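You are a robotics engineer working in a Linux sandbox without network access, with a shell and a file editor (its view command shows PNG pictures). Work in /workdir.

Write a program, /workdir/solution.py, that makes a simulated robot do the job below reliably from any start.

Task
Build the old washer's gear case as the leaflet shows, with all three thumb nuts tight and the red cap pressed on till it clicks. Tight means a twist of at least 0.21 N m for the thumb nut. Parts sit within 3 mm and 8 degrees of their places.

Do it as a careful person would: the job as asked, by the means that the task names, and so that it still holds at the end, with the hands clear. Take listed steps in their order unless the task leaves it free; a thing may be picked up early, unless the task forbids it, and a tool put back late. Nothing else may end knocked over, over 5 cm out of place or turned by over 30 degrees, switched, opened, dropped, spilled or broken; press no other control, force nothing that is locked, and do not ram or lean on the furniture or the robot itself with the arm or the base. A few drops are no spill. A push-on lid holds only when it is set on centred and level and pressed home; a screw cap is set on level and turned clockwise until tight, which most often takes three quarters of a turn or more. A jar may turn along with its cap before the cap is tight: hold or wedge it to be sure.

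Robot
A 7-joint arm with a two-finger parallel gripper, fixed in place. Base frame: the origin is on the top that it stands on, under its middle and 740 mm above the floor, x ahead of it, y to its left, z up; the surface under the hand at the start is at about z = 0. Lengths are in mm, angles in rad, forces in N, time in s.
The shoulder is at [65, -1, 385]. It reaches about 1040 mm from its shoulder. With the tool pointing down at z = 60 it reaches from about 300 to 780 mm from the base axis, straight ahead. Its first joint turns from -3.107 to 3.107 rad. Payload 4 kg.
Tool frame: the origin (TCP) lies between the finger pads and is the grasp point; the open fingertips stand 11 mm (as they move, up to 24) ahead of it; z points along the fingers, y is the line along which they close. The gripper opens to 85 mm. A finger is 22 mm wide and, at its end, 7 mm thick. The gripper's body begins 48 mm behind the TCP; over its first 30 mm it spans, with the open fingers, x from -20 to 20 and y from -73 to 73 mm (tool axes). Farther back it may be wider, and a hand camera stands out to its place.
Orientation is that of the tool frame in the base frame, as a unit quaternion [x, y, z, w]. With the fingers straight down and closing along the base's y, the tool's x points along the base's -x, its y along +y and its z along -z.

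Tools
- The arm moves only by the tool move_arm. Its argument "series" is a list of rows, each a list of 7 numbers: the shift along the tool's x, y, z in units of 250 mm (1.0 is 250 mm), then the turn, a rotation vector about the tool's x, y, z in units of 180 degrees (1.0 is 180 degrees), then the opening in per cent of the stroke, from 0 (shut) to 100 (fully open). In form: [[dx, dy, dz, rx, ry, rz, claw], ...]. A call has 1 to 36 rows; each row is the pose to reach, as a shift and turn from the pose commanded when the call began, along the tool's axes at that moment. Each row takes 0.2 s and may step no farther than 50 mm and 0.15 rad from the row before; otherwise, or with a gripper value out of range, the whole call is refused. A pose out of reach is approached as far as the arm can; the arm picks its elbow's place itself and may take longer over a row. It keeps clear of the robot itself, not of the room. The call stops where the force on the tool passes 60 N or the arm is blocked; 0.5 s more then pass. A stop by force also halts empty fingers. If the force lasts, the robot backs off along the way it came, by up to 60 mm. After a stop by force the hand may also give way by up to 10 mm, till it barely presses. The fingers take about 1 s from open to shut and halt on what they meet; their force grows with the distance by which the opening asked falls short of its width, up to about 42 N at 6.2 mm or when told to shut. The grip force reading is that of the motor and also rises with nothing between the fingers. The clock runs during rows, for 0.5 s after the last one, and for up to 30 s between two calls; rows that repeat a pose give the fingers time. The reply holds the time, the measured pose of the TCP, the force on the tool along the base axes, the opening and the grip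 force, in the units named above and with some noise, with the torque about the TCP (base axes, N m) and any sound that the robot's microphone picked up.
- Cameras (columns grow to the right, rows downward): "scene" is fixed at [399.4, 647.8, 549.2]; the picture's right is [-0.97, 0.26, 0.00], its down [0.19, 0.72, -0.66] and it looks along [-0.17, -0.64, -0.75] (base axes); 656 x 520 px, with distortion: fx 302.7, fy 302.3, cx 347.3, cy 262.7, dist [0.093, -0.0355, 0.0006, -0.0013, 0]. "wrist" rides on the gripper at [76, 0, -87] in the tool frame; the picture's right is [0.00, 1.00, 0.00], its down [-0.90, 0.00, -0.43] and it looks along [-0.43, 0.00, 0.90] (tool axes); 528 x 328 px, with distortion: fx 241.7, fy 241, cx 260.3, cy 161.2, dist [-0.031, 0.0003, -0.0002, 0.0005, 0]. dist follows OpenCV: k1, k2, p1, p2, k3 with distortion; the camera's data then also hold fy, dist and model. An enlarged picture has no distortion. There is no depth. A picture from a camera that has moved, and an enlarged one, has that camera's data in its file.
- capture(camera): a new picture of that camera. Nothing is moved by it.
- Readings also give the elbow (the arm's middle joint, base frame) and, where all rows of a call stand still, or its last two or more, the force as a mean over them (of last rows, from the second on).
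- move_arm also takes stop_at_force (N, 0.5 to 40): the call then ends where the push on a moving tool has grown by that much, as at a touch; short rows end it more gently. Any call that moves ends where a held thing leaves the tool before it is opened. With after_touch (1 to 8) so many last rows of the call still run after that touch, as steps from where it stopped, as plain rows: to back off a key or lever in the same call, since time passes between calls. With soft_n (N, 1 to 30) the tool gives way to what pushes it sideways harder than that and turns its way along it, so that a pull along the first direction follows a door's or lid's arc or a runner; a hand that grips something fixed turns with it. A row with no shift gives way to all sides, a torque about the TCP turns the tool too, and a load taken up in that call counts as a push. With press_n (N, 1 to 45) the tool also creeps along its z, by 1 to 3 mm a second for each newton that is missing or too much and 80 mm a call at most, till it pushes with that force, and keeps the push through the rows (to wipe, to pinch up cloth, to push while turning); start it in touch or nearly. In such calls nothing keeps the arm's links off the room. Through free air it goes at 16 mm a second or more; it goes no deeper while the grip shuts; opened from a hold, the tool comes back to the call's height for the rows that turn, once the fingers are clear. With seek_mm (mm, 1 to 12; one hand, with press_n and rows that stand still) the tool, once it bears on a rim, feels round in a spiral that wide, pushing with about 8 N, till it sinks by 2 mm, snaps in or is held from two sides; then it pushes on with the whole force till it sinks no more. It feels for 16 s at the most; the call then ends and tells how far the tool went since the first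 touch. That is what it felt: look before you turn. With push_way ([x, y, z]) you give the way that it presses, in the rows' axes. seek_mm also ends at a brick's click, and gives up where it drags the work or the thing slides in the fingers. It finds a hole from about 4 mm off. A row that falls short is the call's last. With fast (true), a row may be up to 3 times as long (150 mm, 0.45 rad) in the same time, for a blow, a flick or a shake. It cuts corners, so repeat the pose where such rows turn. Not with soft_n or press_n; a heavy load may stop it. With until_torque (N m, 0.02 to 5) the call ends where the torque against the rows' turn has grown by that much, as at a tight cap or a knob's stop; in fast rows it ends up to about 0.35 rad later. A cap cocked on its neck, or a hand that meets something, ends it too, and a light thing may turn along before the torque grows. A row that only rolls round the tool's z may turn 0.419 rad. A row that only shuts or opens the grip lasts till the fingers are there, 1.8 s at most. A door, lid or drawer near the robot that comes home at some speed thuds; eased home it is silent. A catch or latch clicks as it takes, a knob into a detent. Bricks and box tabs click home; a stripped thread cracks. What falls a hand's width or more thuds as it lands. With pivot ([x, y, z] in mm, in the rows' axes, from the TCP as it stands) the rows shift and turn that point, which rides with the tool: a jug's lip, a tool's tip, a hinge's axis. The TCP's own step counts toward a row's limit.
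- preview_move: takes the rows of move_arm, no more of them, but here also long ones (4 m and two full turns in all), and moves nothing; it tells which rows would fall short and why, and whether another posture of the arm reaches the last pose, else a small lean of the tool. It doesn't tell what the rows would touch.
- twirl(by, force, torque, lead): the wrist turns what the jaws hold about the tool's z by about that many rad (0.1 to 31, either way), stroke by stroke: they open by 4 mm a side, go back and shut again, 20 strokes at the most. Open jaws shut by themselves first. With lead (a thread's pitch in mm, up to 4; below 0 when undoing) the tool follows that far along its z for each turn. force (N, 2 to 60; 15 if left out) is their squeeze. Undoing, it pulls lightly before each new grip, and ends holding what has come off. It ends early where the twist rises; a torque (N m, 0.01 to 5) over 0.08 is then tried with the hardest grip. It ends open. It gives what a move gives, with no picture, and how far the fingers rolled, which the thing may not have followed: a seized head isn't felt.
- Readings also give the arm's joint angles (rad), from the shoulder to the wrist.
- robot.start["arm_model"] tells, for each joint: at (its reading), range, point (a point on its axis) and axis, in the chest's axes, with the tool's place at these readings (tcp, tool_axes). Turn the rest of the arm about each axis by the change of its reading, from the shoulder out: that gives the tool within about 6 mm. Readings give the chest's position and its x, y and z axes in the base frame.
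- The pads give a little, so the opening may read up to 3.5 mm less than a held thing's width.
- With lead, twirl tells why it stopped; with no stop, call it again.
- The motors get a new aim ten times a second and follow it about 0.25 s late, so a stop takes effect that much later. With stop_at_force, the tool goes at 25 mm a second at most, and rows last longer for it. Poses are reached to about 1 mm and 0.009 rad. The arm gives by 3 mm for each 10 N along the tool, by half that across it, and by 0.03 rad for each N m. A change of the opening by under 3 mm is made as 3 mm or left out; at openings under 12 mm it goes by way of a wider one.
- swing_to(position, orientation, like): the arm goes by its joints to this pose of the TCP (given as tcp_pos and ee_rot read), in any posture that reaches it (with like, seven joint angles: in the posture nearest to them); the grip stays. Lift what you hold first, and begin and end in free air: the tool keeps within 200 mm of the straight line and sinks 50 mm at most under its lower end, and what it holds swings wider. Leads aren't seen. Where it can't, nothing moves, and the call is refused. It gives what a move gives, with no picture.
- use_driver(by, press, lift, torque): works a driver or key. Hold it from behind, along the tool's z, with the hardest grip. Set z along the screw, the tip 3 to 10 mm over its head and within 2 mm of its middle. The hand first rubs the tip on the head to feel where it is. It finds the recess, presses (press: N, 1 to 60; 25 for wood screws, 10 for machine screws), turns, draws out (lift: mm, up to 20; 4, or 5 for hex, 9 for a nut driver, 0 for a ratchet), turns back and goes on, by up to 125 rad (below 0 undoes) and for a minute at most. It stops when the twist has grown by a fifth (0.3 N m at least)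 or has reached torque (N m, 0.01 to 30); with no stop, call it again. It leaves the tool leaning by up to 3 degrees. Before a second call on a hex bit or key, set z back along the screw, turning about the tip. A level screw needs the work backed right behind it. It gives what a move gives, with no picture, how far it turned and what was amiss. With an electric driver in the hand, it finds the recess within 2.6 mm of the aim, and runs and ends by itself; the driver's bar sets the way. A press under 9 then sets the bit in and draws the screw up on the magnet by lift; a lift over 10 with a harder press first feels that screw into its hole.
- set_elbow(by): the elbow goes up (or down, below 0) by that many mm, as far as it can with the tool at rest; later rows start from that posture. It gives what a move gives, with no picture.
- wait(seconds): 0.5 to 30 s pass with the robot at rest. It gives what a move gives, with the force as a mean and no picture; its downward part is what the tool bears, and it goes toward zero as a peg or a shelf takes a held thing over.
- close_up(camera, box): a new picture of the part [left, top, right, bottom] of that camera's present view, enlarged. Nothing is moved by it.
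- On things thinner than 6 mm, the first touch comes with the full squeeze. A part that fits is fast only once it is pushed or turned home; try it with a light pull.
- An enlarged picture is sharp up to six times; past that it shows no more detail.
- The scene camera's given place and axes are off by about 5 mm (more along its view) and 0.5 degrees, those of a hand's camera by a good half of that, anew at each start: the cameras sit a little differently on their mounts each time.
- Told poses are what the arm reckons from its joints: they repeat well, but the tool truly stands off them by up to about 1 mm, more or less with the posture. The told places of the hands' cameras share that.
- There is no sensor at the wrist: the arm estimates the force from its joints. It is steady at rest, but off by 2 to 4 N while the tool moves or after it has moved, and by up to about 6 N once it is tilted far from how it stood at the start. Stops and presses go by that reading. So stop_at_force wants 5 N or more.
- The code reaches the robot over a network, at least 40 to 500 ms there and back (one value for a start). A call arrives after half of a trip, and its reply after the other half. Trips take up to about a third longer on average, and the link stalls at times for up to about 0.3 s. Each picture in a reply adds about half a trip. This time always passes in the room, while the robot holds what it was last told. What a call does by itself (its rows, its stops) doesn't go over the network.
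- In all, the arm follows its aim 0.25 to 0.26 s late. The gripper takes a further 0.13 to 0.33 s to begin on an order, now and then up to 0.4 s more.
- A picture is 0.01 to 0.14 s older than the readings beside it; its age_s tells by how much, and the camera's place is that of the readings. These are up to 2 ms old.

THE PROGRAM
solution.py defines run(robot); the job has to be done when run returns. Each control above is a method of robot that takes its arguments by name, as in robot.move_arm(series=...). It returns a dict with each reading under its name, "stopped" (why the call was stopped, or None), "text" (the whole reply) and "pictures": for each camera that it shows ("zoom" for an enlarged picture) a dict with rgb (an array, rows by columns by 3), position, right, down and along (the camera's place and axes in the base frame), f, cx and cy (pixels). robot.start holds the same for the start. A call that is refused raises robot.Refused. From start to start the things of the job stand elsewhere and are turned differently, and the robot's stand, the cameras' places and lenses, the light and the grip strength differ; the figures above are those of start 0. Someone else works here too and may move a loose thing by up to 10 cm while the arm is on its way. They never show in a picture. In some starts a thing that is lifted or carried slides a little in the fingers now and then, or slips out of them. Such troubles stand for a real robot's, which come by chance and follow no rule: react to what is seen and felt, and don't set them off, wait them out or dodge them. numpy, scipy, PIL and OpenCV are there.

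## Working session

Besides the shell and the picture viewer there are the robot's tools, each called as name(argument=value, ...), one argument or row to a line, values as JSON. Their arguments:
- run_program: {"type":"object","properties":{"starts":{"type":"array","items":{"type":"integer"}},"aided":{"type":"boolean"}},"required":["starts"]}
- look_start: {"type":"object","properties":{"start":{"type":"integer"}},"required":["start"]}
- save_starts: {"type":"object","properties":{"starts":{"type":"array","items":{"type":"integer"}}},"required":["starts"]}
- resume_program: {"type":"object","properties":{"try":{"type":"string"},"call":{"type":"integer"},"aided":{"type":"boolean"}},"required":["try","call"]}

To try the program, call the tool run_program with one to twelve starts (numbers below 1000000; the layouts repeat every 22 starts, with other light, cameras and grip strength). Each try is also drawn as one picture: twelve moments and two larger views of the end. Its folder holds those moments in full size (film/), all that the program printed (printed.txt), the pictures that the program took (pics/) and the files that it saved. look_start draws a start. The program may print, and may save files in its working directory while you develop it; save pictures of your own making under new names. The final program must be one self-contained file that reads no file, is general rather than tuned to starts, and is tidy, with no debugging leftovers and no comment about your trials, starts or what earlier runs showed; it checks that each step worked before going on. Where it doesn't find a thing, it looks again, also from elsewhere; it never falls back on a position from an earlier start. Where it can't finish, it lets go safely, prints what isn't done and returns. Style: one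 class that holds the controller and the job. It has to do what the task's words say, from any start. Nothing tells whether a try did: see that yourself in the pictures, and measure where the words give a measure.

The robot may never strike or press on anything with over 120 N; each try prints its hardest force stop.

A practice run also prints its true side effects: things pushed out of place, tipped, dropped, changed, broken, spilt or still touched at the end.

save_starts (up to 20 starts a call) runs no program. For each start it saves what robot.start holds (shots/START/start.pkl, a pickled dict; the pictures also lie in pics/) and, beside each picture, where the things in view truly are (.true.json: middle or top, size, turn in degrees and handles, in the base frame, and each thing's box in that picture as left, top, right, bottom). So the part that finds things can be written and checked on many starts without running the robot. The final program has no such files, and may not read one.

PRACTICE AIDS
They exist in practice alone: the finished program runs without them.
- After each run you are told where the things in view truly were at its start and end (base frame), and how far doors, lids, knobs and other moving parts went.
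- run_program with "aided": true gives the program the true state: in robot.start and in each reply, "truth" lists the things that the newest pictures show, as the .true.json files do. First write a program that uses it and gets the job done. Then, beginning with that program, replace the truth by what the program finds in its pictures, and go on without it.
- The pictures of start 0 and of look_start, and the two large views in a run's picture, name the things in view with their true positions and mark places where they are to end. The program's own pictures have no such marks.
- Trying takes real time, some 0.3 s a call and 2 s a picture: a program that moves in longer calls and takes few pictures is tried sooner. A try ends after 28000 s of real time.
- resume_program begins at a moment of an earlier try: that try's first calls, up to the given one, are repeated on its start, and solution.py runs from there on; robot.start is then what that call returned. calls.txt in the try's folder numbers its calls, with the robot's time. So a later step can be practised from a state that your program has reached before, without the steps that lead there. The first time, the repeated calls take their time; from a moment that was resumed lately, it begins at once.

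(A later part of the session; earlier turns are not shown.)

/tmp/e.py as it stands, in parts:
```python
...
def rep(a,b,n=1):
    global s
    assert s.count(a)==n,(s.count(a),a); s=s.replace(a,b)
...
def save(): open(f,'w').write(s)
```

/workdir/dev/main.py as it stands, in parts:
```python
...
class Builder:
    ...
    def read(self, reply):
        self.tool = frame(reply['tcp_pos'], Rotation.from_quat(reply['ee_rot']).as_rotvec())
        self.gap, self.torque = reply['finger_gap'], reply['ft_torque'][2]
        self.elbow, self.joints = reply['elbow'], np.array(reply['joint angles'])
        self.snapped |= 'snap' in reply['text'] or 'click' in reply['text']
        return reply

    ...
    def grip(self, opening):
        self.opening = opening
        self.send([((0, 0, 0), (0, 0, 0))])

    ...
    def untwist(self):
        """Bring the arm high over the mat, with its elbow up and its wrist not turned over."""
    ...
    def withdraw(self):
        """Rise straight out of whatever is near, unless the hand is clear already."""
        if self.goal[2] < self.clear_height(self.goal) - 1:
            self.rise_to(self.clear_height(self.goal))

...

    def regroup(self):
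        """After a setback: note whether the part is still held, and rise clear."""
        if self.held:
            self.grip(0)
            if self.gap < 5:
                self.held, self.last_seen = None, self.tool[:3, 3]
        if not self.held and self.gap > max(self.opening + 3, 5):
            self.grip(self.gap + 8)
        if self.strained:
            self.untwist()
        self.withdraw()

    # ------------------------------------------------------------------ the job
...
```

```bash
cd /workdir; ls runs/035_start11018; sed -n 24,42p runs/035_start11018/calls.txt | cut -c1-330; awk 'length>100{print FILENAME": "FNR}' dev/main.py; python -m pyflakes dev/main.py 2>&1 | head; cp dev/main.py dev/main_v10.py; sed -n 776,792p dev/main.py; cat dev/hooks.py
```

```text
calls.txt
film
film.png
log.txt
o0013_0.jpg
o0022_0.jpg
pics
printed.txt
solution.py
start.pk
v0003.pkl
v0005.pkl
v0007.pkl
v0009.pkl
v0011.pkl
v0013.pkl
v0015.pkl
v0022.pkl
24 54.2 s move_arm
25 56.1 s move_arm
26 57.3 s move_arm
27 59.1 s move_arm
28 59.9 s swing_to
29 61.9 s swing_to
30 63.5 s swing_to
31 64.3 s swing_to
32 66.5 s swing_to
33 68.7 s swing_to
34 70.8 s swing_to
35 73.2 s swing_to
36 75.4 s swing_to
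37 77.6 s swing_to
38 78.4 s move_arm
39 79.4 s swing_to
40 81.5 s swing_to
41 83.7 s swing_to
42 86.1 s swing_to
python3.13: No module named pyflakes
    def settled(self, view, thing, doubt, others):
        """The thing on the mat or on what lies under it; None if that is over `doubt` away."""
        if surface(thing)[:, 2].min() < self.floor - doubt or self.off_mat(middle(thing)) > 60:
            return None
        thing = self.grounded(view, thing, 3.5)
        others = [other for other in others if np.linalg.norm((middle(other) - middle(thing))[:2])
                  < radius(other.name) + radius(thing.name) + 70]
        for rise in range(0, doubt + 1, 2):
            raised = self.nearer(view, thing, rise)
            if fits_among(raised, others):
                return raised
        return None

    def candidates(self, view, name, spot, span, fallen=False):
        """Parts of this kind that may stand round the spot or, if fallen, lie there anyhow."""
        poses = [resting(name, turn, spot) for turn in (attitudes(name) if fallen else [0 * UP])]
        shifts = square(span, 2.5)


# ======================= development hooks (not part of the final program) =======================
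import pickle as _pk, time as _time, traceback as _tb, os as _os, sys as _sys
np.set_printoptions(precision=2, suppress=True, linewidth=200)
_LOG = open('log.txt', 'a', buffering=1)
_S = SimpleNamespace(n=0, t=0., views=0, inst=0, depth=0)
def _log(*a): print(*a, file=_LOG)
def _r(x, d=1): return np.round(np.asarray(x, float), d).tolist()

class _Robot:
    def __init__(self, robot): self._robot = robot; self.start = robot.start; self.Refused = robot.Refused
    def __getattr__(self, name):
        f = getattr(self._robot, name)
        def call(**k):
            t0 = _time.time()
            try: r = f(**k)
            except self.Refused as e:
                _log('REFUSED', name, e, k); raise
            _S.n += 1; _S.t = r.get('t', _S.t)
            who = _sys._getframe(1); chain = []
            while who and len(chain) < 3:
                if who.f_code.co_name not in ('send', 'move', 'rise_to', 'call', 'wrapper', '<listcomp>'): chain.append(who.f_code.co_name)
                who = who.f_back
            opts = {a: b for a, b in k.items() if a not in ('series', 'camera')}
            extra = [l for l in r['text'].split('\n') if not l.startswith(('t:', 'tcp_pos', 'ee_rot', 'force:', 'ft_torque', 'finger_', 'joint angles', 'elbow', 'chest', 'picture', 'truth', 'joints allow', 'mean force'))]
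            if 'tcp_pos' in r and name != 'close_up':
                _log(f"#{_S.n} t={_S.t:.0f} r={_time.time()-t0:.0f} {name}[{len(k.get('series', []))}] {'<'.join(chain[:2])} {opts or ''} p={_r(r['tcp_pos'])} F={_r(r['force'])} T={_r(r['ft_torque'], 3)} gap={r['finger_gap']} gf={r['finger_force']} j7={r['joint angles'][6]:.2f}", ' | '.join(extra)[:330])
            else:
                _log(f"#{_S.n} t={_S.t:.0f} {name} {'<'.join(chain[:2])} {opts}")
            return r
        return call

_mv = Builder.make_view
def _make_view(self, picture, tool, gap):
    v = _mv(self, picture, tool, gap); v.rgb = picture['rgb']; v.n = _S.n; v.k = 0
    p = {k: picture[k] for k in ('position', 'right', 'down', 'along', 'f', 'cx', 'cy', 'rgb')}
    p.update(R=tool[:3, :3], tcp=tool[:3, 3], gap=gap, mount=self.mount, held=tuple(self.held) if self.held else None)
    _pk.dump(p, open(f'v{_S.n:04d}.pkl', 'wb'))
    return v
Builder.make_view = _make_view
_fit = Builder.fit
def _fit2(self, view, name, guesses, span, *a, **k):
    pose, score = _fit(self, view, name, guesses, span, *a, **k)
    who = _sys._getframe(1).f_code.co_name
    if who not in ('candidates', 'adjust', '<listcomp>', '<genexpr>', 'fit_tilted'):
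        tint = np.ravel(self.tint(view, name, pose))
        _log(f"   fit {who} {name} {_r(pose[:3, 3], 2)} axis {_r(pose[:2, 2], 3)} head {np.degrees(np.arctan2(pose[1, 0], pose[0, 0])):.1f} score {score:.2f} tint {_r(tint, 2)} d={_r(pose[:3, 3] - guesses[0][:3, 3])}")
        im = cv2.resize(view.rgb[:, :, ::-1], None, fx=2, fy=2, interpolation=cv2.INTER_CUBIC)
        P, _, w = self.outline(view, name, pose)
        for u, ww in zip(self.project(view, apply(pose, P)), w):
            cv2.circle(im, (int((u.real + .5) * 32 - 8), int((u.imag + .5) * 32 - 8)), 16, (0, 0, 255) if ww == 1 else (255, 0, 255), -1, cv2.LINE_AA, 4)
        cv2.putText(im, f'{who} {name} {score:.2f}', (4, im.shape[0] - 8), 0, .9, (0, 255, 255), 2)
        cv2.imwrite(f'o{view.n:04d}_{view.k}.jpg', im, [1, 80]); view.k += 1
    return pose, score
Builder.fit = _fit2
def _traced(name, show):
    f = getattr(Builder, name)
    def wrapper(self, *a, **k):
        try: out = f(self, *a, **k)
        except Setback as e:
            _log(f'  !! {name}: Setback {e}'); raise
        _log(f'  -> {name}', show(self, a, out)); return out
    setattr(Builder, name, wrapper)
def _things(ts): return '; '.join(f'{t.name} {t.pose[0, 3]:.0f},{t.pose[1, 3]:.0f},{t.pose[2, 3]:.0f} {t.likeness:.2f}' + ('' if t.pose[2, 2] > .99 else f' ax{_r(t.pose[:3, 2], 2)}') for t in sorted(ts, key=lambda t: t.name))
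for _n in _TRACE:
    if hasattr(Builder, _n): _traced(_n, lambda s, a, o: o if not isinstance(o, np.ndarray) else _r(o, 2))
_traced('locate', lambda s, a, o: _things([a[0]]) + ' => ' + (_things([o]) if o else 'None'))
_traced('candidates', lambda s, a, o: _things(o) if len(a) > 3 and a[3] < 175 else '.') if 0 else None
_traced('take_stock', lambda s, a, o: _things(s.loose))
_traced('measure_base', lambda s, a, o: f'{_r(s.built[0].pose[:3, 3], 2)} {_r(s.built[2].pose[:3, 3], 2)} {_r(s.built[6].pose[:3, 3], 2)} mount {_r(s.mount[:3, 3], 2)} {_r(Rotation.from_matrix(s.mount[:3, :3]).as_rotvec(), 4)}')

_cand = Builder.candidates
def _cand2(self, view, name, spot, span, fallen=False):
    out = _cand(self, view, name, spot, span, fallen)
    if fallen: _log('  -> fallen', view.n, _r(spot, 0), _things([t for t in out if t.likeness > .15]))
    return out
Builder.candidates = _cand2
def _plain(x):
    if isinstance(x, Thing): return ('#T', *x)
    if isinstance(x, list): return [_plain(y) for y in x]
    return x
def _unplain(x):
    if isinstance(x, tuple) and x and isinstance(x[0], str) and x[0] == '#T': return Thing(*x[1:])
    if isinstance(x, list): return [_unplain(y) for y in x]
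    return x
_install, _survey = Builder.install, Builder.survey
def _install2(self, name, seat, *a, **k):
    _S.inst += 1
    if _RESUME and _S.inst < _S.resume_inst: return Thing(name, seat)
    if _RESUME and _S.inst == _S.resume_inst: self.built = _S.built
    if _S.inst > _STOP: raise RuntimeError('dev stop')
    _log(f'== install {_S.inst} {name} at call {_S.n} t={_S.t:.0f} real={_time.time() - _S.t0:.0f}')
    _pk.dump((_S.n, _S.inst, {k: _plain(v) for k, v in self.__dict__.items() if k not in ('robot', 'reply')}), open(f'state{_S.inst:02d}.pk', 'wb'))
    return _install(self, name, seat, *a, **k)
def _survey2(self):
    if not _RESUME: return _survey(self)
    _S.n, _S.resume_inst, state = _pk.load(open(_RESUME, 'rb'))
    self.__dict__.update({k: _unplain(v) for k, v in state.items()})
    _S.built = self.built; self.built = self.built[:9]
Builder.install, Builder.survey = _install2, _survey2

_bld = Builder.build
def _bld2(self):
    try: _bld(self)
    except Exception: _log(_tb.format_exc()); raise
Builder.build = _bld2

def run(robot):
    _S.t0 = _time.time()
    if _RESUME:
        first = _pk.load(open(_os.path.dirname(_RESUME) + '/start.pk', 'rb'))
        robot.start.update({k: first[k] for k in ('arm_model',) if k not in robot.start})
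        robot.start.setdefault('pictures', {}).update(first['pictures'])
    _pk.dump({k: v for k, v in robot.start.items() if k != 'truth'}, open('start.pk', 'wb'))
    try: Builder(_Robot(robot)).run()
    except Exception:
        _log(_tb.format_exc()); print(_tb.format_exc()[-600:])
    _log(f'== end at call {_S.n} t={_S.t:.0f} real={_time.time() - _S.t0:.0f}')
```

```bash
cd /workdir; ls runs | tr '\n' ' '; cat dev/x_mid.py; cat dev/mk.sh; cat dev/ev.sh
```

```text
002_start0 003_start0 004_start1 004_start2 005_start0 006_start0 006_start1 006_start2 006_start3 007_start0 007_start1 007_start2 007_start3 007_start4 007_start6 007_start7 007_start8 008_start1 008_start2 008_start3 008_start4 008_start6 009_start0 010_start22 010_start23 010_start24 010_start25 010_start26 010_start28 010_start29 010_start30 010_start31 010_start32 010_start34 010_start36 011_start0 011_start2 012_start0 012_start1 012_start2 012_start3 013_start0 013_start1 014_start0 015_start0 015_start1 015_start2 015_start3 015_start4 015_start6 016_start0 016_start2 016_start3 016_start4 017_start0 017_start1 017_start10 017_start12 017_start2 017_start6 017_start7 017_start8 017_start9 018_start0 018_start1 018_start2 018_start3 019_start0 019_start1 019_start2 019_start3 019_start4 019_start8 020_start0 020_start1 020_start14 020_start15 020_start16 020_start2 020_start4 020_start8 023_start2209 023_start2216 023_start2217 023_start2222 023_start4400 023_start4406 023_start4412 023_start4418 023_start4422 023_start4424 024_start2203 024_start2204 024_start2206 024_start2212 024_start2214 024_start2216 024_start4400 024_start4401 024_start4407 024_start4417 024_start4418 024_start4422 025_start6600 025_start6601 025_start6602 025_start6603 025_start6604 025_start6606 025_start6607 025_start6608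 025_start6609 025_start6610 025_start6612 025_start6614 026_start6608 027_start8800 027_start8801 027_start8802 027_start8803 027_start8804 027_start8806 027_start8807 027_start8808 027_start8810 027_start8812 027_start8814 028_start6601 028_start6603 028_start6604 028_start8815 028_start8816 028_start8817 028_start8818 028_start8819 028_start8822 028_start8823 028_start8826 029_start6600 029_start6601 029_start6602 029_start6603 029_start6604 029_start6606 029_start6607 029_start6608 029_start6609 029_start6610 029_start6612 029_start6614 030_start6612 031_start6612 032_start6601 033_start11000 033_start11001 033_start11002 033_start11003 033_start11004 033_start11006 033_start11008 033_start11009 033_start11012 033_start11015 033_start11017 033_start11018 034_start11001 034_start11008 034_start11018 035_start11018 
_sv3 = Builder.survey
def _survey3(self):
    _sv3(self)
    self.read(self.robot.start); self.adopt_reading(); self.opening = self.gap; self.strained = False
Builder.survey = _survey3
_pick1 = Builder.pick
def _pick2(self, name):
    if not hasattr(_S, 'gone'):
        _S.gone = min((t for t in self.loose if t.name == name), key=lambda t: np.linalg.norm(middle(t) - middle(self.built[0])))
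        self.forget(_S.gone); self.last_seen = self.tool[:3, 3].copy()
    return _pick1(self, name)
Builder.pick = _pick2
#!/bin/bash
# usage: mk.sh [stop_after_installs] [resume_state] [extra_file]
cd /workdir
{ cat dev/main.py; echo; echo "_STOP=${1:-99}; _RESUME='${2:-}'; _TRACE=['sight','start_on','slide_down','height_on','press','feel','screw','tighten','run_down','pick','put_on','search','untwist']"; cat dev/hooks.py; [ -n "$3" ] && cat $3; } > solution.py
python -c "import ast;ast.parse(open('/workdir/solution.py').read())"
#!/bin/bash
# usage: ev.sh run from to [width] : events only
awk -v a=$2 -v b=$3 '/^#/{n=substr($1,2)+0; next} n>=a && n<=b && !/take_stock|-> pick|-> sight|^ +\[/{print n, $0}' /workdir/runs/$1/log.txt | sed -E 's/ +/ /g; s/; the commanded.*//; s/ head [-0-9.]*//' | cut -c1-${4:-190}
```

```bash
cd /workdir; grep -E '^#(2[5-9]|3[0-8]) ' runs/035_start11018/log.txt | sed -E "s/\{[^}]*\}//" | cut -c1-330; cat runs/035_start11018/printed.txt | tail
```

```text
#25 t=56 r=8 move_arm[1] grip<pick  p=[159.8, 314.6, 39.4] F=[2.8, -0.7, 0.9] T=[0.0, 0.43, -0.01] gap=38.1 gf=43.1 j7=-0.53 
#26 t=57 r=3 move_arm[2] withdraw<_bld3  p=[159.2, 315.0, 96.1] F=[0.0, 0.5, -3.7] T=[-0.14, -0.04, 0.04] gap=38.1 gf=42.6 j7=-0.47 
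#27 t=59 r=3 move_arm[6] untwist<_bld3  p=[159.9, 313.3, 360.6] F=[-0.3, 0.2, -3.4] T=[0.03, 0.04, -0.13] gap=38.1 gf=42.8 j7=0.13 
#28 t=60 r=1 swing_to[0] swing<untwist  p=[159.8, 313.8, 360.8] F=[-0.3, 0.0, -3.4] T=[0.06, 0.03, -0.13] gap=38.1 gf=42.7 j7=0.13 
#29 t=62 r=4 swing_to[0] swing<untwist  p=[251.8, 344.7, 360.7] F=[0.7, -0.2, -3.4] T=[-0.26, 0.07, 0.03] gap=38.1 gf=43.0 j7=0.41 
#30 t=64 r=4 swing_to[0] swing<untwist  p=[317.3, 352.5, 361.0] F=[0.1, -0.3, -0.3] T=[0.1, 0.02, -0.04] gap=3.7 gf=1.4 j7=0.59 heard: thud | stopped: the held thing left the tool; the commanded pose is now the measured one
#31 t=64 r=3 swing_to[0] swing<_bld3  p=[317.8, 352.8, 360.5] F=[1.4, -1.4, 0.0] T=[0.13, 0.15, 0.04] gap=0.0 gf=35.5 j7=0.59 
#32 t=66 r=3 swing_to[0] swing<_bld3  p=[271.3, 497.2, 360.5] F=[2.0, -2.4, -1.2] T=[0.55, 0.16, -0.23] gap=0.0 gf=35.5 j7=0.85 
#33 t=69 r=3 swing_to[0] swing<_bld3  p=[311.7, 572.0, 360.6] F=[0.2, -2.1, 0.8] T=[0.15, -0.18, -0.36] gap=0.0 gf=35.2 j7=1.07 
#34 t=71 r=3 swing_to[0] swing<_bld3  p=[401.6, 564.9, 361.2] F=[-0.4, -3.4, 0.0] T=[0.47, -0.24, -0.2] gap=0.0 gf=35.2 j7=1.21 
#35 t=73 r=3 swing_to[0] swing<_bld3  p=[445.8, 489.6, 361.0] F=[-0.2, -1.7, -1.0] T=[0.34, -0.22, -0.23] gap=0.0 gf=35.5 j7=1.56 
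#36 t=75 r=3 swing_to[0] swing<_bld3  p=[390.6, 402.2, 361.6] F=[-0.5, -1.0, 0.7] T=[0.06, 0.01, -0.2] gap=0.0 gf=35.1 j7=1.81 
#37 t=78 r=3 swing_to[0] swing<_bld3  p=[241.0, 325.0, 361.2] F=[1.9, -0.3, -0.6] T=[0.12, 0.4, -0.03] gap=0.0 gf=35.0 j7=2.06 
#38 t=78 r=1 move_arm[1] untwist<_bld3  p=[241.2, 325.2, 361.0] F=[1.9, -0.2, -0.5] T=[0.13, 0.38, -0.03] gap=0.0 gf=35.0 j7=2.06 
Not finished: probe only. Still to be fitted: 2 bearing, 4 bush, 4 planet, 1 sun, 1 ring, 1 cover, 3 nut, 1 seal, 1 pulley, 1 cap.
```

```bash
cd /workdir; cat /tmp/e.py; python - <<'EOF'
exec(open('/tmp/e.py').read())
rep('''    def regroup(self):
        """After a setback: note whether the part is still held, and rise clear."""
        if self.held:
            self.grip(0)
            if self.gap < 5:
                self.held, self.last_seen = None, self.tool[:3, 3]
        if not self.held and self.gap > max(self.opening + 3, 5):
            self.grip(self.gap + 8)
        if self.strained:
            self.untwist()
        self.withdraw()
''', '''    def check_hold(self):
        """Note whether the part is still between the fingers."""
        if self.held:
            self.grip(0)
            if self.gap < 5:
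                self.held, self.last_seen = None, self.tool[:3, 3]

    def regroup(self):
        """After a setback: let go of what was gripped by mistake, and rise clear."""
        self.check_hold()
        if not self.held and self.gap > max(self.opening + 3, 5):
            self.grip(self.gap + 8)
        if self.strained:
            self.untwist()
            self.check_hold()
        self.withdraw()
''')
save()
EOF
cp dev/main.py dev/main_v10.py; cp dev/main.py solution.py; python - <<'EOF'
import ast,re
src=open('/workdir/solution.py').read()
t=ast.parse(src)
names=[n.name for n in ast.walk(t) if isinstance(n,ast.FunctionDef)]+[x.id for n in t.body if isinstance(n,ast.Assign) for y in n.targets for x in ast.walk(y) if isinstance(x,ast.Name)]
for n in t.body:
    if isinstance(n,(ast.Import,ast.ImportFrom)): names+=[a.asname or a.name for a in n.names]
print([n for n in names if len(re.findall(r'\b'+n+r'\b',src))<2])
print([a for a in set(re.findall(r'self\.(\w+)',src)) if len(re.findall(r'\b'+a+r'\b',src))<2])
EOF
```

```text
f='/workdir/dev/main.py'; s=open(f).read()
def rep(a,b,n=1):
    global s
    assert s.count(a)==n,(s.count(a),a); s=s.replace(a,b)
def between(a,b,new):
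    global s
    i=s.index(a); j=s.index(b,i); s=s[:i]+new+s[j:]
def save(): open(f,'w').write(s)
['__init__']
[]
```

run_program(
  starts=[20,21,13200,13201,13202,13203,13204,13206,13207,13208,13209,13210],
)

```text
start 20: the program ran to its end; ended at 1284 s after 858 calls; force stops 0; side effects: none; picture: runs/036_start20/film.png
truly, at the start (base frame, mm): thrust bearing middle [478.0, 472.0, 20.0], turned -180.0 degrees; thrust bearing middle [528.0, 472.0, 20.0], turned -180.0 degrees; flanged bush middle [485.0, 415.0, 26.0], turned -180.0 degrees; planet gear middle [215.0, 465.0, 21.0], turned -180.0 degrees; flanged bush middle [540.0, 415.0, 26.0], turned -180.0 degrees; planet gear middle [153.0, 465.0, 21.0], turned -180.0 degrees; flanged bush middle [595.0, 415.0, 26.0], turned -180.0 degrees; planet gear middle [91.0, 465.0, 21.0], turned -180.0 degrees; flanged bush middle [650.0, 415.0, 26.0], turned -180.0 degrees; planet gear middle [29.0, 465.0, 21.0], turned -180.0 degrees; sun gear shaft middle [485.0, 340.0, 51.0], turned -180.0 degrees; ring gear middle [615.0, 298.0, 27.0], turned -180.0 degrees; gear case cover middle [160.0, 303.0, 19.0], turned 180.0 degrees; shaft seal middle [25.0, 270.0, 20.0], turned -180.0 degrees; belt pulley middle [28.0, 345.0, 16.0], turned -180.0 degrees; thumb nut middle [585.0, 472.0, 16.0], turned -180.0 degrees
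truly, at the end (base frame, mm): ring gear middle [351.0, 347.0, 41.0], turned -136.0 degrees; gear case cover middle [351.0, 335.0, 70.0], turned 180.0 degrees; belt pulley middle [351.0, 347.0, 99.0], turned -180.0 degrees; thumb nut middle [413.0, 382.0, 73.0], turned 99.0 degrees; thumb nut middle [290.0, 382.0, 73.0], turned -100.0 degrees; thumb nut middle [351.0, 275.0, 73.0], turned 174.0 degrees; shaft cap middle [351.0, 347.0, 116.0], turned -180.0 degrees; gear case base middle [351.0, 346.0, 45.0], turned 180.0 degrees; green work board middle [350.0, 361.0, 9.0], turned 180.0 degrees; leaflet middle [472.0, 93.0, 133.0], turned -180.0 degrees
bearing: stopped in row 1: the held thing left the tool; the commanded pose is now the measured one
bush: the fingers closed on nothing
planet: stopped in row 1: the held thing left the tool; the commanded pose is now the measured one
The gear case is built: the thumb nuts are tight and the cap has clicked.

start 21: the program ran to its end; ended at 1380 s after 965 calls; force stops 0; side effects: none; picture: runs/036_start21/film.png
truly, at the start (base frame, mm): thrust bearing middle [478.0, 472.0, 20.0], turned -180.0 degrees; thrust bearing middle [528.0, 472.0, 20.0], turned -180.0 degrees; flanged bush middle [485.0, 415.0, 26.0], turned -180.0 degrees; planet gear middle [215.0, 465.0, 21.0], turned -180.0 degrees; flanged bush middle [540.0, 415.0, 26.0], turned -180.0 degrees; planet gear middle [153.0, 465.0, 21.0], turned -180.0 degrees; flanged bush middle [595.0, 415.0, 26.0], turned -180.0 degrees; planet gear middle [91.0, 465.0, 21.0], turned -180.0 degrees; flanged bush middle [650.0, 415.0, 26.0], turned -180.0 degrees; planet gear middle [29.0, 465.0, 21.0], turned -180.0 degrees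; sun gear shaft middle [485.0, 340.0, 51.0], turned -180.0 degrees; ring gear middle [615.0, 298.0, 27.0], turned -180.0 degrees; gear case cover middle [160.0, 303.0, 19.0], turned 180.0 degrees; shaft seal middle [25.0, 270.0, 20.0], turned -180.0 degrees; belt pulley middle [28.0, 345.0, 16.0], turned -180.0 degrees; thumb nut middle [585.0, 472.0, 16.0], turned -180.0 degrees
truly, at the end (base frame, mm): ring gear middle [351.0, 345.0, 41.0], turned -112.0 degrees; gear case cover middle [351.0, 333.0, 70.0], turned 180.0 degrees; belt pulley middle [351.0, 346.0, 99.0], turned 180.0 degrees; thumb nut middle [412.0, 381.0, 73.0], turned 94.0 degrees; thumb nut middle [289.0, 382.0, 73.0], turned -160.0 degrees; thumb nut middle [350.0, 275.0, 73.0], turned 177.0 degrees; shaft cap middle [351.0, 346.0, 116.0], turned 180.0 degrees; gear case base middle [351.0, 346.0, 45.0], turned 180.0 degrees; green work board middle [350.0, 360.0, 9.0], turned 180.0 degrees; leaflet middle [394.0, 73.0, 133.0], turned -177.0 degrees
planet: it would not go on
ring: it would not go on
The gear case is built: the thumb nuts are tight and the cap has clicked.

start 13200: the program ran to its end; ended at 1238 s after 800 calls; force stops 0; side effects: none; picture: runs/036_start13200/film.png
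truly, at the start (base frame, mm): thrust bearing middle [478.0, 472.0, 20.0], turned -180.0 degrees; thrust bearing middle [528.0, 472.0, 20.0], turned -180.0 degrees; flanged bush middle [485.0, 415.0, 26.0], turned -180.0 degrees; planet gear middle [215.0, 465.0, 21.0], turned -180.0 degrees; flanged bush middle [540.0, 415.0, 26.0], turned -180.0 degrees; planet gear middle [153.0, 465.0, 21.0], turned -180.0 degrees; flanged bush middle [595.0, 415.0, 26.0], turned -180.0 degrees; planet gear middle [91.0, 465.0, 21.0], turned -180.0 degrees; flanged bush middle [650.0, 415.0, 26.0], turned -180.0 degrees; planet gear middle [29.0, 465.0, 21.0], turned -180.0 degrees; sun gear shaft middle [485.0, 340.0, 51.0], turned -180.0 degrees; ring gear middle [615.0, 298.0, 27.0], turned -180.0 degrees; gear case cover middle [160.0, 303.0, 19.0], turned 180.0 degrees; shaft seal middle [25.0, 270.0, 20.0], turned -180.0 degrees; belt pulley middle [28.0, 345.0, 16.0], turned -180.0 degrees; thumb nut middle [585.0, 472.0, 16.0], turned -180.0 degrees
truly, at the end (base frame, mm): ring gear middle [351.0, 345.0, 41.0], turned -135.0 degrees; gear case cover middle [351.0, 334.0, 70.0], turned 180.0 degrees; belt pulley middle [351.0, 346.0, 99.0], turned -180.0 degrees; thumb nut middle [412.0, 381.0, 73.0], turned 171.0 degrees; thumb nut middle [289.0, 381.0, 73.0], turned -161.0 degrees; thumb nut middle [350.0, 274.0, 73.0], turned -177.0 degrees; shaft cap middle [351.0, 346.0, 116.0], turned 179.0 degrees; gear case base middle [351.0, 345.0, 45.0], turned 180.0 degrees; green work board middle [350.0, 360.0, 9.0], turned 180.0 degrees; leaflet middle [413.0, 81.0, 133.0], turned 175.0 degrees
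planet: it is no longer where it was
sun: stopped in row 4: the held thing left the tool; the commanded pose is now the measured one
sun: stopped in row 4: the held thing left the tool; the commanded pose is now the measured one
The gear case is built: the thumb nuts are tight and the cap has clicked.

start 13201: the program ran to its end; ended at 1365 s after 829 calls; force stops 0; side effects: none; picture: runs/036_start13201/film.png
truly, at the start (base frame, mm): thrust bearing middle [478.0, 472.0, 20.0], turned -180.0 degrees; thrust bearing middle [528.0, 472.0, 20.0], turned -180.0 degrees; flanged bush middle [485.0, 415.0, 26.0], turned -180.0 degrees; planet gear middle [215.0, 465.0, 21.0], turned -180.0 degrees; flanged bush middle [540.0, 415.0, 26.0], turned -180.0 degrees; planet gear middle [153.0, 465.0, 21.0], turned -180.0 degrees; flanged bush middle [595.0, 415.0, 26.0], turned -180.0 degrees; planet gear middle [91.0, 465.0, 21.0], turned -180.0 degrees; flanged bush middle [650.0, 415.0, 26.0], turned -180.0 degrees; planet gear middle [29.0, 465.0, 21.0], turned -180.0 degrees; sun gear shaft middle [485.0, 340.0, 51.0], turned -180.0 degrees; ring gear middle [615.0, 298.0, 27.0], turned -180.0 degrees; gear case cover middle [160.0, 303.0, 19.0], turned 180.0 degrees; shaft seal middle [25.0, 270.0, 20.0], turned -180.0 degrees; belt pulley middle [28.0, 345.0, 16.0], turned -180.0 degrees; thumb nut middle [585.0, 472.0, 16.0], turned -180.0 degrees
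truly, at the end (base frame, mm): ring gear middle [351.0, 346.0, 41.0], turned -136.0 degrees; gear case cover middle [352.0, 334.0, 70.0], turned 180.0 degrees; belt pulley middle [351.0, 346.0, 99.0], turned 179.0 degrees; thumb nut middle [413.0, 381.0, 73.0], turned 175.0 degrees; thumb nut middle [290.0, 382.0, 73.0], turned -100.0 degrees; thumb nut middle [351.0, 275.0, 73.0], turned -153.0 degrees; shaft cap middle [352.0, 346.0, 116.0], turned 179.0 degrees; gear case base middle [351.0, 346.0, 45.0], turned 180.0 degrees; green work board middle [350.0, 360.0, 9.0], turned 180.0 degrees; leaflet middle [378.0, 93.0, 133.0], turned 179.0 degrees
nut: stopped in row 6: the held thing left the tool; the commanded pose is now the measured one
The gear case is built: the thumb nuts are tight and the cap has clicked.

start 13202: the program ran to its end; ended at 1419 s after 772 calls; force stops 0; side effects: none; picture: runs/036_start13202/film.png
truly, at the start (base frame, mm): thrust bearing middle [478.0, 472.0, 20.0], turned -180.0 degrees; thrust bearing middle [528.0, 472.0, 20.0], turned -180.0 degrees; flanged bush middle [485.0, 415.0, 26.0], turned -180.0 degrees; planet gear middle [215.0, 465.0, 21.0], turned -180.0 degrees; flanged bush middle [540.0, 415.0, 26.0], turned -180.0 degrees; planet gear middle [153.0, 465.0, 21.0], turned -180.0 degrees; flanged bush middle [595.0, 415.0, 26.0], turned -180.0 degrees; planet gear middle [91.0, 465.0, 21.0], turned -180.0 degrees; flanged bush middle [650.0, 415.0, 26.0], turned -180.0 degrees; planet gear middle [29.0, 465.0, 21.0], turned -180.0 degrees; sun gear shaft middle [485.0, 340.0, 51.0], turned -180.0 degrees; ring gear middle [615.0, 298.0, 27.0], turned -180.0 degrees; gear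 case cover middle [160.0, 303.0, 19.0], turned 180.0 degrees; shaft seal middle [25.0, 270.0, 20.0], turned -180.0 degrees; belt pulley middle [28.0, 345.0, 16.0], turned -180.0 degrees; thumb nut middle [585.0, 472.0, 16.0], turned -180.0 degrees
truly, at the end (base frame, mm): ring gear middle [351.0, 346.0, 41.0], turned -136.0 degrees; gear case cover middle [350.0, 334.0, 70.0], turned 180.0 degrees; belt pulley middle [351.0, 346.0, 99.0], turned 180.0 degrees; thumb nut middle [413.0, 382.0, 73.0], turned 178.0 degrees; thumb nut middle [290.0, 382.0, 73.0], turned -160.0 degrees; thumb nut middle [351.0, 275.0, 73.0], turned -177.0 degrees; shaft cap middle [351.0, 346.0, 116.0], turned 179.0 degrees; gear case base middle [351.0, 346.0, 45.0], turned 180.0 degrees; green work board middle [351.0, 361.0, 9.0], turned -180.0 degrees; leaflet middle [380.0, 74.0, 133.0], turned -178.0 degrees
The gear case is built: the thumb nuts are tight and the cap has clicked.

start 13203: the program ran to its end; ended at 1227 s after 809 calls; force stops 0; side effects: none; picture: runs/036_start13203/film.png
truly, at the start (base frame, mm): thrust bearing middle [478.0, 472.0, 20.0], turned -180.0 degrees; thrust bearing middle [528.0, 472.0, 20.0], turned -180.0 degrees; flanged bush middle [485.0, 415.0, 26.0], turned -180.0 degrees; planet gear middle [215.0, 465.0, 21.0], turned -180.0 degrees; flanged bush middle [540.0, 415.0, 26.0], turned -180.0 degrees; planet gear middle [153.0, 465.0, 21.0], turned -180.0 degrees; flanged bush middle [595.0, 415.0, 26.0], turned -180.0 degrees; planet gear middle [91.0, 465.0, 21.0], turned -180.0 degrees; flanged bush middle [650.0, 415.0, 26.0], turned -180.0 degrees; planet gear middle [29.0, 465.0, 21.0],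 turned -180.0 degrees; sun gear shaft middle [485.0, 340.0, 51.0], turned -180.0 degrees; ring gear middle [615.0, 298.0, 27.0], turned -180.0 degrees; gear case cover middle [160.0, 303.0, 19.0], turned 180.0 degrees; shaft seal middle [25.0, 270.0, 20.0], turned -180.0 degrees; belt pulley middle [28.0, 345.0, 16.0], turned -180.0 degrees; thumb nut middle [585.0, 472.0, 16.0], turned -180.0 degrees
truly, at the end (base frame, mm): ring gear middle [351.0, 345.0, 41.0], turned -135.0 degrees; gear case cover middle [351.0, 333.0, 70.0], turned 180.0 degrees; belt pulley middle [351.0, 346.0, 99.0], turned -180.0 degrees; thumb nut middle [413.0, 381.0, 73.0], turned 101.0 degrees; thumb nut middle [290.0, 382.0, 73.0], turned -161.0 degrees; thumb nut middle [351.0, 275.0, 73.0], turned 174.0 degrees; shaft cap middle [351.0, 346.0, 116.0], turned 179.0 degrees; gear case base middle [351.0, 346.0, 45.0], turned 180.0 degrees; green work board middle [350.0, 360.0, 9.0], turned 180.0 degrees; leaflet middle [336.0, 72.0, 133.0], turned 177.0 degrees
bearing: stopped in row 1: the held thing left the tool; the commanded pose is now the measured one
bush: the fingers closed on nothing
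planet: stopped in row 11: the held thing left the tool; the commanded pose is now the measured one
The gear case is built: the thumb nuts are tight and the cap has clicked.

start 13204: the program ran to its end; ended at 1366 s after 826 calls; force stops 0; side effects: none; picture: runs/036_start13204/film.png
truly, at the start (base frame, mm): thrust bearing middle [478.0, 472.0, 20.0], turned -180.0 degrees; thrust bearing middle [528.0, 472.0, 20.0], turned -180.0 degrees; flanged bush middle [485.0, 415.0, 26.0], turned -180.0 degrees; planet gear middle [215.0, 465.0, 21.0], turned -180.0 degrees; flanged bush middle [540.0, 415.0, 26.0], turned -180.0 degrees; planet gear middle [153.0, 465.0, 21.0], turned -180.0 degrees; flanged bush middle [595.0, 415.0, 26.0], turned -180.0 degrees; planet gear middle [91.0, 465.0, 21.0], turned -180.0 degrees; flanged bush middle [650.0, 415.0, 26.0], turned -180.0 degrees; planet gear middle [29.0, 465.0, 21.0], turned -180.0 degrees; sun gear shaft middle [485.0, 340.0, 51.0], turned -180.0 degrees; ring gear middle [615.0, 298.0, 27.0], turned -180.0 degrees; gear case cover middle [160.0, 303.0, 19.0], turned 180.0 degrees; shaft seal middle [25.0, 270.0, 20.0], turned -180.0 degrees; belt pulley middle [28.0, 345.0, 16.0], turned -180.0 degrees; thumb nut middle [585.0, 472.0, 16.0], turned -180.0 degrees
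truly, at the end (base frame, mm): ring gear middle [351.0, 347.0, 41.0], turned -134.0 degrees; gear case cover middle [351.0, 335.0, 70.0], turned 180.0 degrees; belt pulley middle [352.0, 347.0, 99.0], turned 180.0 degrees; thumb nut middle [413.0, 382.0, 73.0], turned 87.0 degrees; thumb nut middle [290.0, 383.0, 73.0], turned -103.0 degrees; thumb nut middle [351.0, 276.0, 73.0], turned 174.0 degrees; shaft cap middle [351.0, 347.0, 116.0], turned -180.0 degrees; gear case base middle [352.0, 347.0, 45.0], turned 180.0 degrees; green work board middle [351.0, 361.0, 9.0], turned 180.0 degrees; leaflet middle [357.0, 79.0, 133.0], turned 179.0 degrees
ring: it was not found
The gear case is built: the thumb nuts are tight and the cap has clicked.

start 13206: the program ran to its end; ended at 1343 s after 802 calls; force stops 0; side effects: none; picture: runs/036_start13206/film.png
truly, at the start (base frame, mm): thrust bearing middle [478.0, 472.0, 20.0], turned -180.0 degrees; thrust bearing middle [528.0, 472.0, 20.0], turned -180.0 degrees; flanged bush middle [485.0, 415.0, 26.0], turned -180.0 degrees; planet gear middle [215.0, 465.0, 21.0], turned -180.0 degrees; flanged bush middle [540.0, 415.0, 26.0], turned -180.0 degrees; planet gear middle [153.0, 465.0, 21.0], turned -180.0 degrees; flanged bush middle [595.0, 415.0, 26.0], turned -180.0 degrees; planet gear middle [91.0, 465.0, 21.0], turned -180.0 degrees; flanged bush middle [650.0, 415.0, 26.0], turned -180.0 degrees; planet gear middle [29.0, 465.0, 21.0], turned -180.0 degrees; sun gear shaft middle [485.0, 340.0, 51.0], turned -180.0 degrees; ring gear middle [615.0, 298.0, 27.0], turned -180.0 degrees; gear case cover middle [160.0, 303.0, 19.0], turned 180.0 degrees; shaft seal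 middle [25.0, 270.0, 20.0], turned -180.0 degrees; belt pulley middle [28.0, 345.0, 16.0], turned -180.0 degrees; thumb nut middle [585.0, 472.0, 16.0], turned -180.0 degrees
truly, at the end (base frame, mm): ring gear middle [351.0, 347.0, 41.0], turned -137.0 degrees; gear case cover middle [351.0, 335.0, 70.0], turned 180.0 degrees; belt pulley middle [352.0, 346.0, 99.0], turned -180.0 degrees; thumb nut middle [413.0, 382.0, 73.0], turned 101.0 degrees; thumb nut middle [290.0, 382.0, 73.0], turned -103.0 degrees; thumb nut middle [351.0, 275.0, 73.0], turned 175.0 degrees; shaft cap middle [351.0, 347.0, 116.0], turned -180.0 degrees; gear case base middle [351.0, 346.0, 45.0], turned 180.0 degrees; green work board middle [350.0, 361.0, 9.0], turned 180.0 degrees; leaflet middle [432.0, 62.0, 133.0], turned -173.0 degrees
cover: it is no longer where it was
The gear case is built: the thumb nuts are tight and the cap has clicked.

start 13207: the program ran to its end; ended at 1147 s after 806 calls; force stops 0; side effects: none; picture: runs/036_start13207/film.png
truly, at the start (base frame, mm): thrust bearing middle [478.0, 472.0, 20.0], turned -180.0 degrees; thrust bearing middle [528.0, 472.0, 20.0], turned -180.0 degrees; flanged bush middle [485.0, 415.0, 26.0], turned -180.0 degrees; planet gear middle [215.0, 465.0, 21.0], turned -180.0 degrees; flanged bush middle [540.0, 415.0, 26.0], turned -180.0 degrees; planet gear middle [153.0, 465.0, 21.0], turned -180.0 degrees; flanged bush middle [595.0, 415.0, 26.0], turned -180.0 degrees; planet gear middle [91.0, 465.0, 21.0], turned -180.0 degrees; flanged bush middle [650.0, 415.0, 26.0], turned -180.0 degrees; planet gear middle [29.0, 465.0, 21.0], turned -180.0 degrees; sun gear shaft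 middle [485.0, 340.0, 51.0], turned -180.0 degrees; ring gear middle [615.0, 298.0, 27.0], turned -180.0 degrees; gear case cover middle [160.0, 303.0, 19.0], turned 180.0 degrees; shaft seal middle [25.0, 270.0, 20.0], turned -180.0 degrees; belt pulley middle [28.0, 345.0, 16.0], turned -180.0 degrees; thumb nut middle [585.0, 472.0, 16.0], turned -180.0 degrees
truly, at the end (base frame, mm): ring gear middle [351.0, 345.0, 41.0], turned -135.0 degrees; gear case cover middle [350.0, 334.0, 70.0], turned -180.0 degrees; belt pulley middle [351.0, 346.0, 99.0], turned -180.0 degrees; thumb nut middle [413.0, 381.0, 73.0], turned 162.0 degrees; thumb nut middle [290.0, 382.0, 73.0], turned -162.0 degrees; thumb nut middle [351.0, 275.0, 73.0], turned 175.0 degrees; shaft cap middle [351.0, 346.0, 116.0], turned -180.0 degrees; gear case base middle [351.0, 346.0, 45.0], turned 180.0 degrees; green work board middle [350.0, 360.0, 9.0], turned 180.0 degrees; leaflet middle [395.0, 82.0, 133.0], turned -177.0 degrees
bearing: stopped in row 1: the held thing left the tool; the commanded pose is now the measured one
seal: stopped in row 1: the held thing left the tool; the commanded pose is now the measured one
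The gear case is built: the thumb nuts are tight and the cap has clicked.

start 13208: the program ran to its end; ended at 1523 s after 837 calls; force stops 0; side effects: none; picture: runs/036_start13208/film.png
truly, at the start (base frame, mm): thrust bearing middle [478.0, 472.0, 20.0], turned -180.0 degrees; thrust bearing middle [528.0, 472.0, 20.0], turned -180.0 degrees; flanged bush middle [485.0, 415.0, 26.0], turned -180.0 degrees; planet gear middle [215.0, 465.0, 21.0], turned -180.0 degrees; flanged bush middle [540.0, 415.0, 26.0], turned -180.0 degrees; planet gear middle [153.0, 465.0, 21.0], turned -180.0 degrees; flanged bush middle [595.0, 415.0, 26.0], turned -180.0 degrees; planet gear middle [91.0, 465.0, 21.0], turned -180.0 degrees; flanged bush middle [650.0, 415.0, 26.0], turned -180.0 degrees; planet gear middle [29.0, 465.0, 21.0], turned -180.0 degrees; sun gear shaft middle [485.0, 340.0, 51.0], turned -180.0 degrees; ring gear middle [615.0, 298.0, 27.0], turned -180.0 degrees; gear case cover middle [160.0, 303.0, 19.0], turned 180.0 degrees; shaft seal middle [25.0, 270.0, 20.0], turned -180.0 degrees; belt pulley middle [28.0, 345.0, 16.0], turned -180.0 degrees; thumb nut middle [585.0, 472.0, 16.0], turned -180.0 degrees
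truly, at the end (base frame, mm): ring gear middle [351.0, 346.0, 41.0], turned -135.0 degrees; gear case cover middle [350.0, 334.0, 70.0], turned 180.0 degrees; belt pulley middle [351.0, 346.0, 99.0], turned 180.0 degrees; thumb nut middle [413.0, 382.0, 73.0], turned 121.0 degrees; thumb nut middle [290.0, 383.0, 73.0], turned -153.0 degrees; thumb nut middle [351.0, 276.0, 73.0], turned 175.0 degrees; shaft cap middle [351.0, 346.0, 116.0], turned -180.0 degrees; gear case base middle [351.0, 347.0, 45.0], turned 180.0 degrees; green work board middle [350.0, 361.0, 9.0], turned 180.0 degrees; leaflet middle [394.0, 72.0, 133.0], turned -174.0 degrees
bearing: stopped in row 1: the held thing left the tool; the commanded pose is now the measured one
bearing: stopped in row 1: the held thing left the tool; the commanded pose is now the measured one
planet: stopped in row 8: the held thing left the tool; the commanded pose is now the measured one
nut: the fingers closed on nothing
The gear case is built: the thumb nuts are tight and the cap has clicked.

start 13209: the program ran to its end; ended at 1173 s after 782 calls; force stops 0; side effects: none; picture: runs/036_start13209/film.png
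truly, at the start (base frame, mm): thrust bearing middle [478.0, 472.0, 20.0], turned -180.0 degrees; thrust bearing middle [528.0, 472.0, 20.0], turned -180.0 degrees; flanged bush middle [485.0, 415.0, 26.0], turned -180.0 degrees; planet gear middle [215.0, 465.0, 21.0], turned -180.0 degrees; flanged bush middle [540.0, 415.0, 26.0], turned -180.0 degrees; planet gear middle [153.0, 465.0, 21.0], turned -180.0 degrees; flanged bush middle [595.0, 415.0, 26.0], turned -180.0 degrees; planet gear middle [91.0, 465.0, 21.0], turned -180.0 degrees; flanged bush middle [650.0, 415.0, 26.0], turned -180.0 degrees; planet gear middle [29.0, 465.0, 21.0], turned -180.0 degrees; sun gear shaft middle [485.0, 340.0, 51.0], turned -180.0 degrees; ring gear middle [615.0, 298.0, 27.0], turned -180.0 degrees; gear case cover middle [160.0, 303.0, 19.0], turned 180.0 degrees; shaft seal middle [25.0, 270.0, 20.0], turned -180.0 degrees; belt pulley middle [28.0, 345.0, 16.0], turned -180.0 degrees; thumb nut middle [585.0, 472.0, 16.0], turned -180.0 degrees
truly, at the end (base frame, mm): ring gear middle [351.0, 347.0, 41.0], turned -134.0 degrees; gear case cover middle [352.0, 335.0, 70.0], turned 180.0 degrees; belt pulley middle [351.0, 347.0, 99.0], turned -180.0 degrees; thumb nut middle [413.0, 382.0, 73.0], turned 113.0 degrees; thumb nut middle [290.0, 382.0, 73.0], turned -160.0 degrees; thumb nut middle [351.0, 275.0, 73.0], turned 176.0 degrees; shaft cap middle [351.0, 347.0, 116.0], turned 180.0 degrees; gear case base middle [351.0, 346.0, 45.0], turned 180.0 degrees; green work board middle [350.0, 361.0, 9.0], turned 180.0 degrees; leaflet middle [354.0, 75.0, 133.0], turned 176.0 degrees
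bearing: stopped in row 1: the held thing left the tool; the commanded pose is now the measured one
The gear case is built: the thumb nuts are tight and the cap has clicked.

start 13210: the program ran to its end; ended at 1219 s after 828 calls; force stops 0; side effects: none; picture: runs/036_start13210/film.png
truly, at the start (base frame, mm): thrust bearing middle [478.0, 472.0, 20.0], turned -180.0 degrees; thrust bearing middle [528.0, 472.0, 20.0], turned -180.0 degrees; flanged bush middle [485.0, 415.0, 26.0], turned -180.0 degrees; planet gear middle [215.0, 465.0, 21.0], turned -180.0 degrees; flanged bush middle [540.0, 415.0, 26.0], turned -180.0 degrees; planet gear middle [153.0, 465.0, 21.0], turned -180.0 degrees; flanged bush middle [595.0, 415.0, 26.0], turned -180.0 degrees; planet gear middle [91.0, 465.0, 21.0], turned -180.0 degrees; flanged bush middle [650.0, 415.0, 26.0], turned -180.0 degrees; planet gear middle [29.0, 465.0, 21.0], turned -180.0 degrees; sun gear shaft middle [485.0, 340.0, 51.0], turned -180.0 degrees; ring gear middle [615.0, 298.0, 27.0], turned -180.0 degrees; gear case cover middle [160.0, 303.0, 19.0], turned 180.0 degrees; shaft seal middle [25.0, 270.0, 20.0], turned -180.0 degrees; belt pulley middle [28.0, 345.0, 16.0], turned -180.0 degrees; thumb nut middle [585.0, 472.0, 16.0], turned -180.0 degrees
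truly, at the end (base frame, mm): ring gear middle [352.0, 347.0, 41.0], turned -135.0 degrees; gear case cover middle [350.0, 334.0, 70.0], turned 180.0 degrees; belt pulley middle [351.0, 346.0, 99.0], turned 180.0 degrees; thumb nut middle [413.0, 381.0, 73.0], turned 91.0 degrees; thumb nut middle [290.0, 382.0, 73.0], turned -161.0 degrees; thumb nut middle [351.0, 275.0, 73.0], turned 175.0 degrees; shaft cap middle [351.0, 346.0, 116.0], turned -180.0 degrees; gear case base middle [351.0, 346.0, 45.0], turned 180.0 degrees; green work board middle [350.0, 360.0, 9.0], turned 180.0 degrees; leaflet middle [376.0, 62.0, 133.0], turned 171.0 degrees
bush: the fingers closed on nothing
bearing: stopped in row 1: the held thing left the tool; the commanded pose is now the measured one
The gear case is built: the thumb nuts are tight and the cap has clicked.
```

```bash
cd /workdir; ls runs/036_start20 runs/036_start20/film; ls runs/036_start20/pics | tail -6; python - <<'EOF'
from PIL import Image
import glob
for f in sorted(glob.glob('/workdir/runs/036_start20/film/*')): print(f, Image.open(f).size if f.endswith(('png','jpg')) else '')
EOF
```

```text
runs/036_start20:
calls.txt
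film
film.png
pics
printed.txt
solution.py

runs/036_start20/film:
00_0s.png
01_39s.png
02_94s.png
03_139s.png
04_196s.png
05_307s.png
06_425s.png
07_658s.png
08_773s.png
09_907s.png
10_1116s.png
11_1284s.png
897_zoom.json
897_zoom.png
907_zoom.json
907_zoom.png
917_zoom.json
917_zoom.png
/workdir/runs/036_start20/film/00_0s.png (640, 400)
/workdir/runs/036_start20/film/01_39s.png (640, 400)
/workdir/runs/036_start20/film/02_94s.png (640, 400)
/workdir/runs/036_start20/film/03_139s.png (640, 400)
/workdir/runs/036_start20/film/04_196s.png (640, 400)
/workdir/runs/036_start20/film/05_307s.png (640, 400)
/workdir/runs/036_start20/film/06_425s.png (640, 400)
/workdir/runs/036_start20/film/07_658s.png (640, 400)
/workdir/runs/036_start20/film/08_773s.png (640, 400)
/workdir/runs/036_start20/film/09_907s.png (640, 400)
/workdir/runs/036_start20/film/10_1116s.png (640, 400)
/workdir/runs/036_start20/film/11_1284s.png (640, 400)
```

View /workdir/runs/036_start21/film.png

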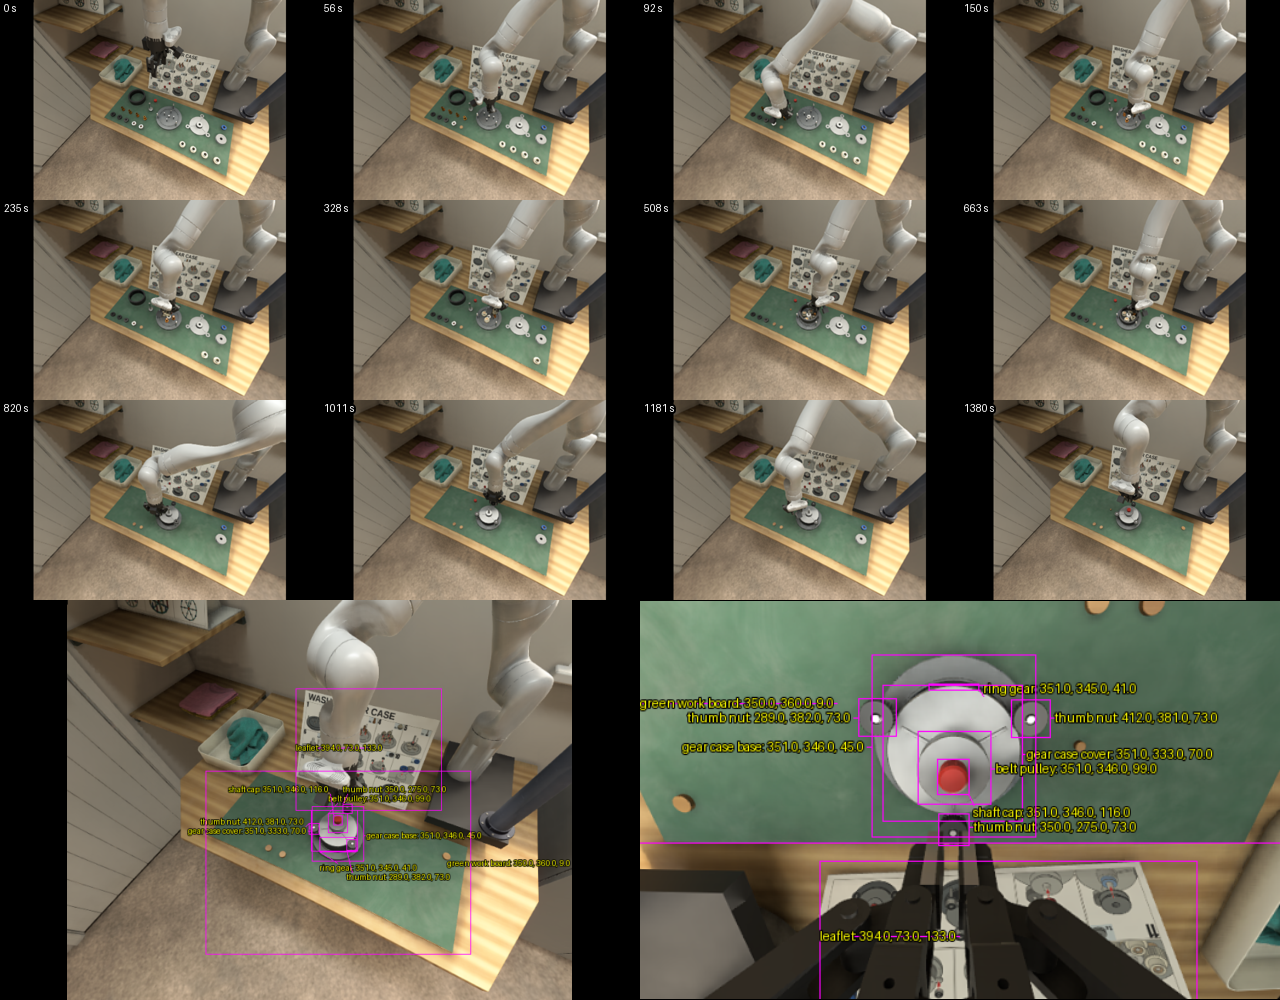

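```bash
cd /workdir; cat > dev/ends.py <<'EOF'
import sys,glob
from PIL import Image, ImageDraw
ds=sorted(glob.glob(f'/workdir/runs/{sys.argv[1]}_*'))
W,H=400,300
M=Image.new('RGB',(W*4,H*((len(ds)+3)//4)))
for i,d in enumerate(ds):
    im=Image.open(d+'/film.png').crop((60,620,580,1000)).resize((W,H),Image.LANCZOS)
    ImageDraw.Draw(im).text((4,4),d.split('/')[-1],fill='yellow')
    M.paste(im,(i%4*W,i//4*H))
M.save('/tmp/a.png')
EOF
python dev/ends.py 036
```

```text
(no output)
```

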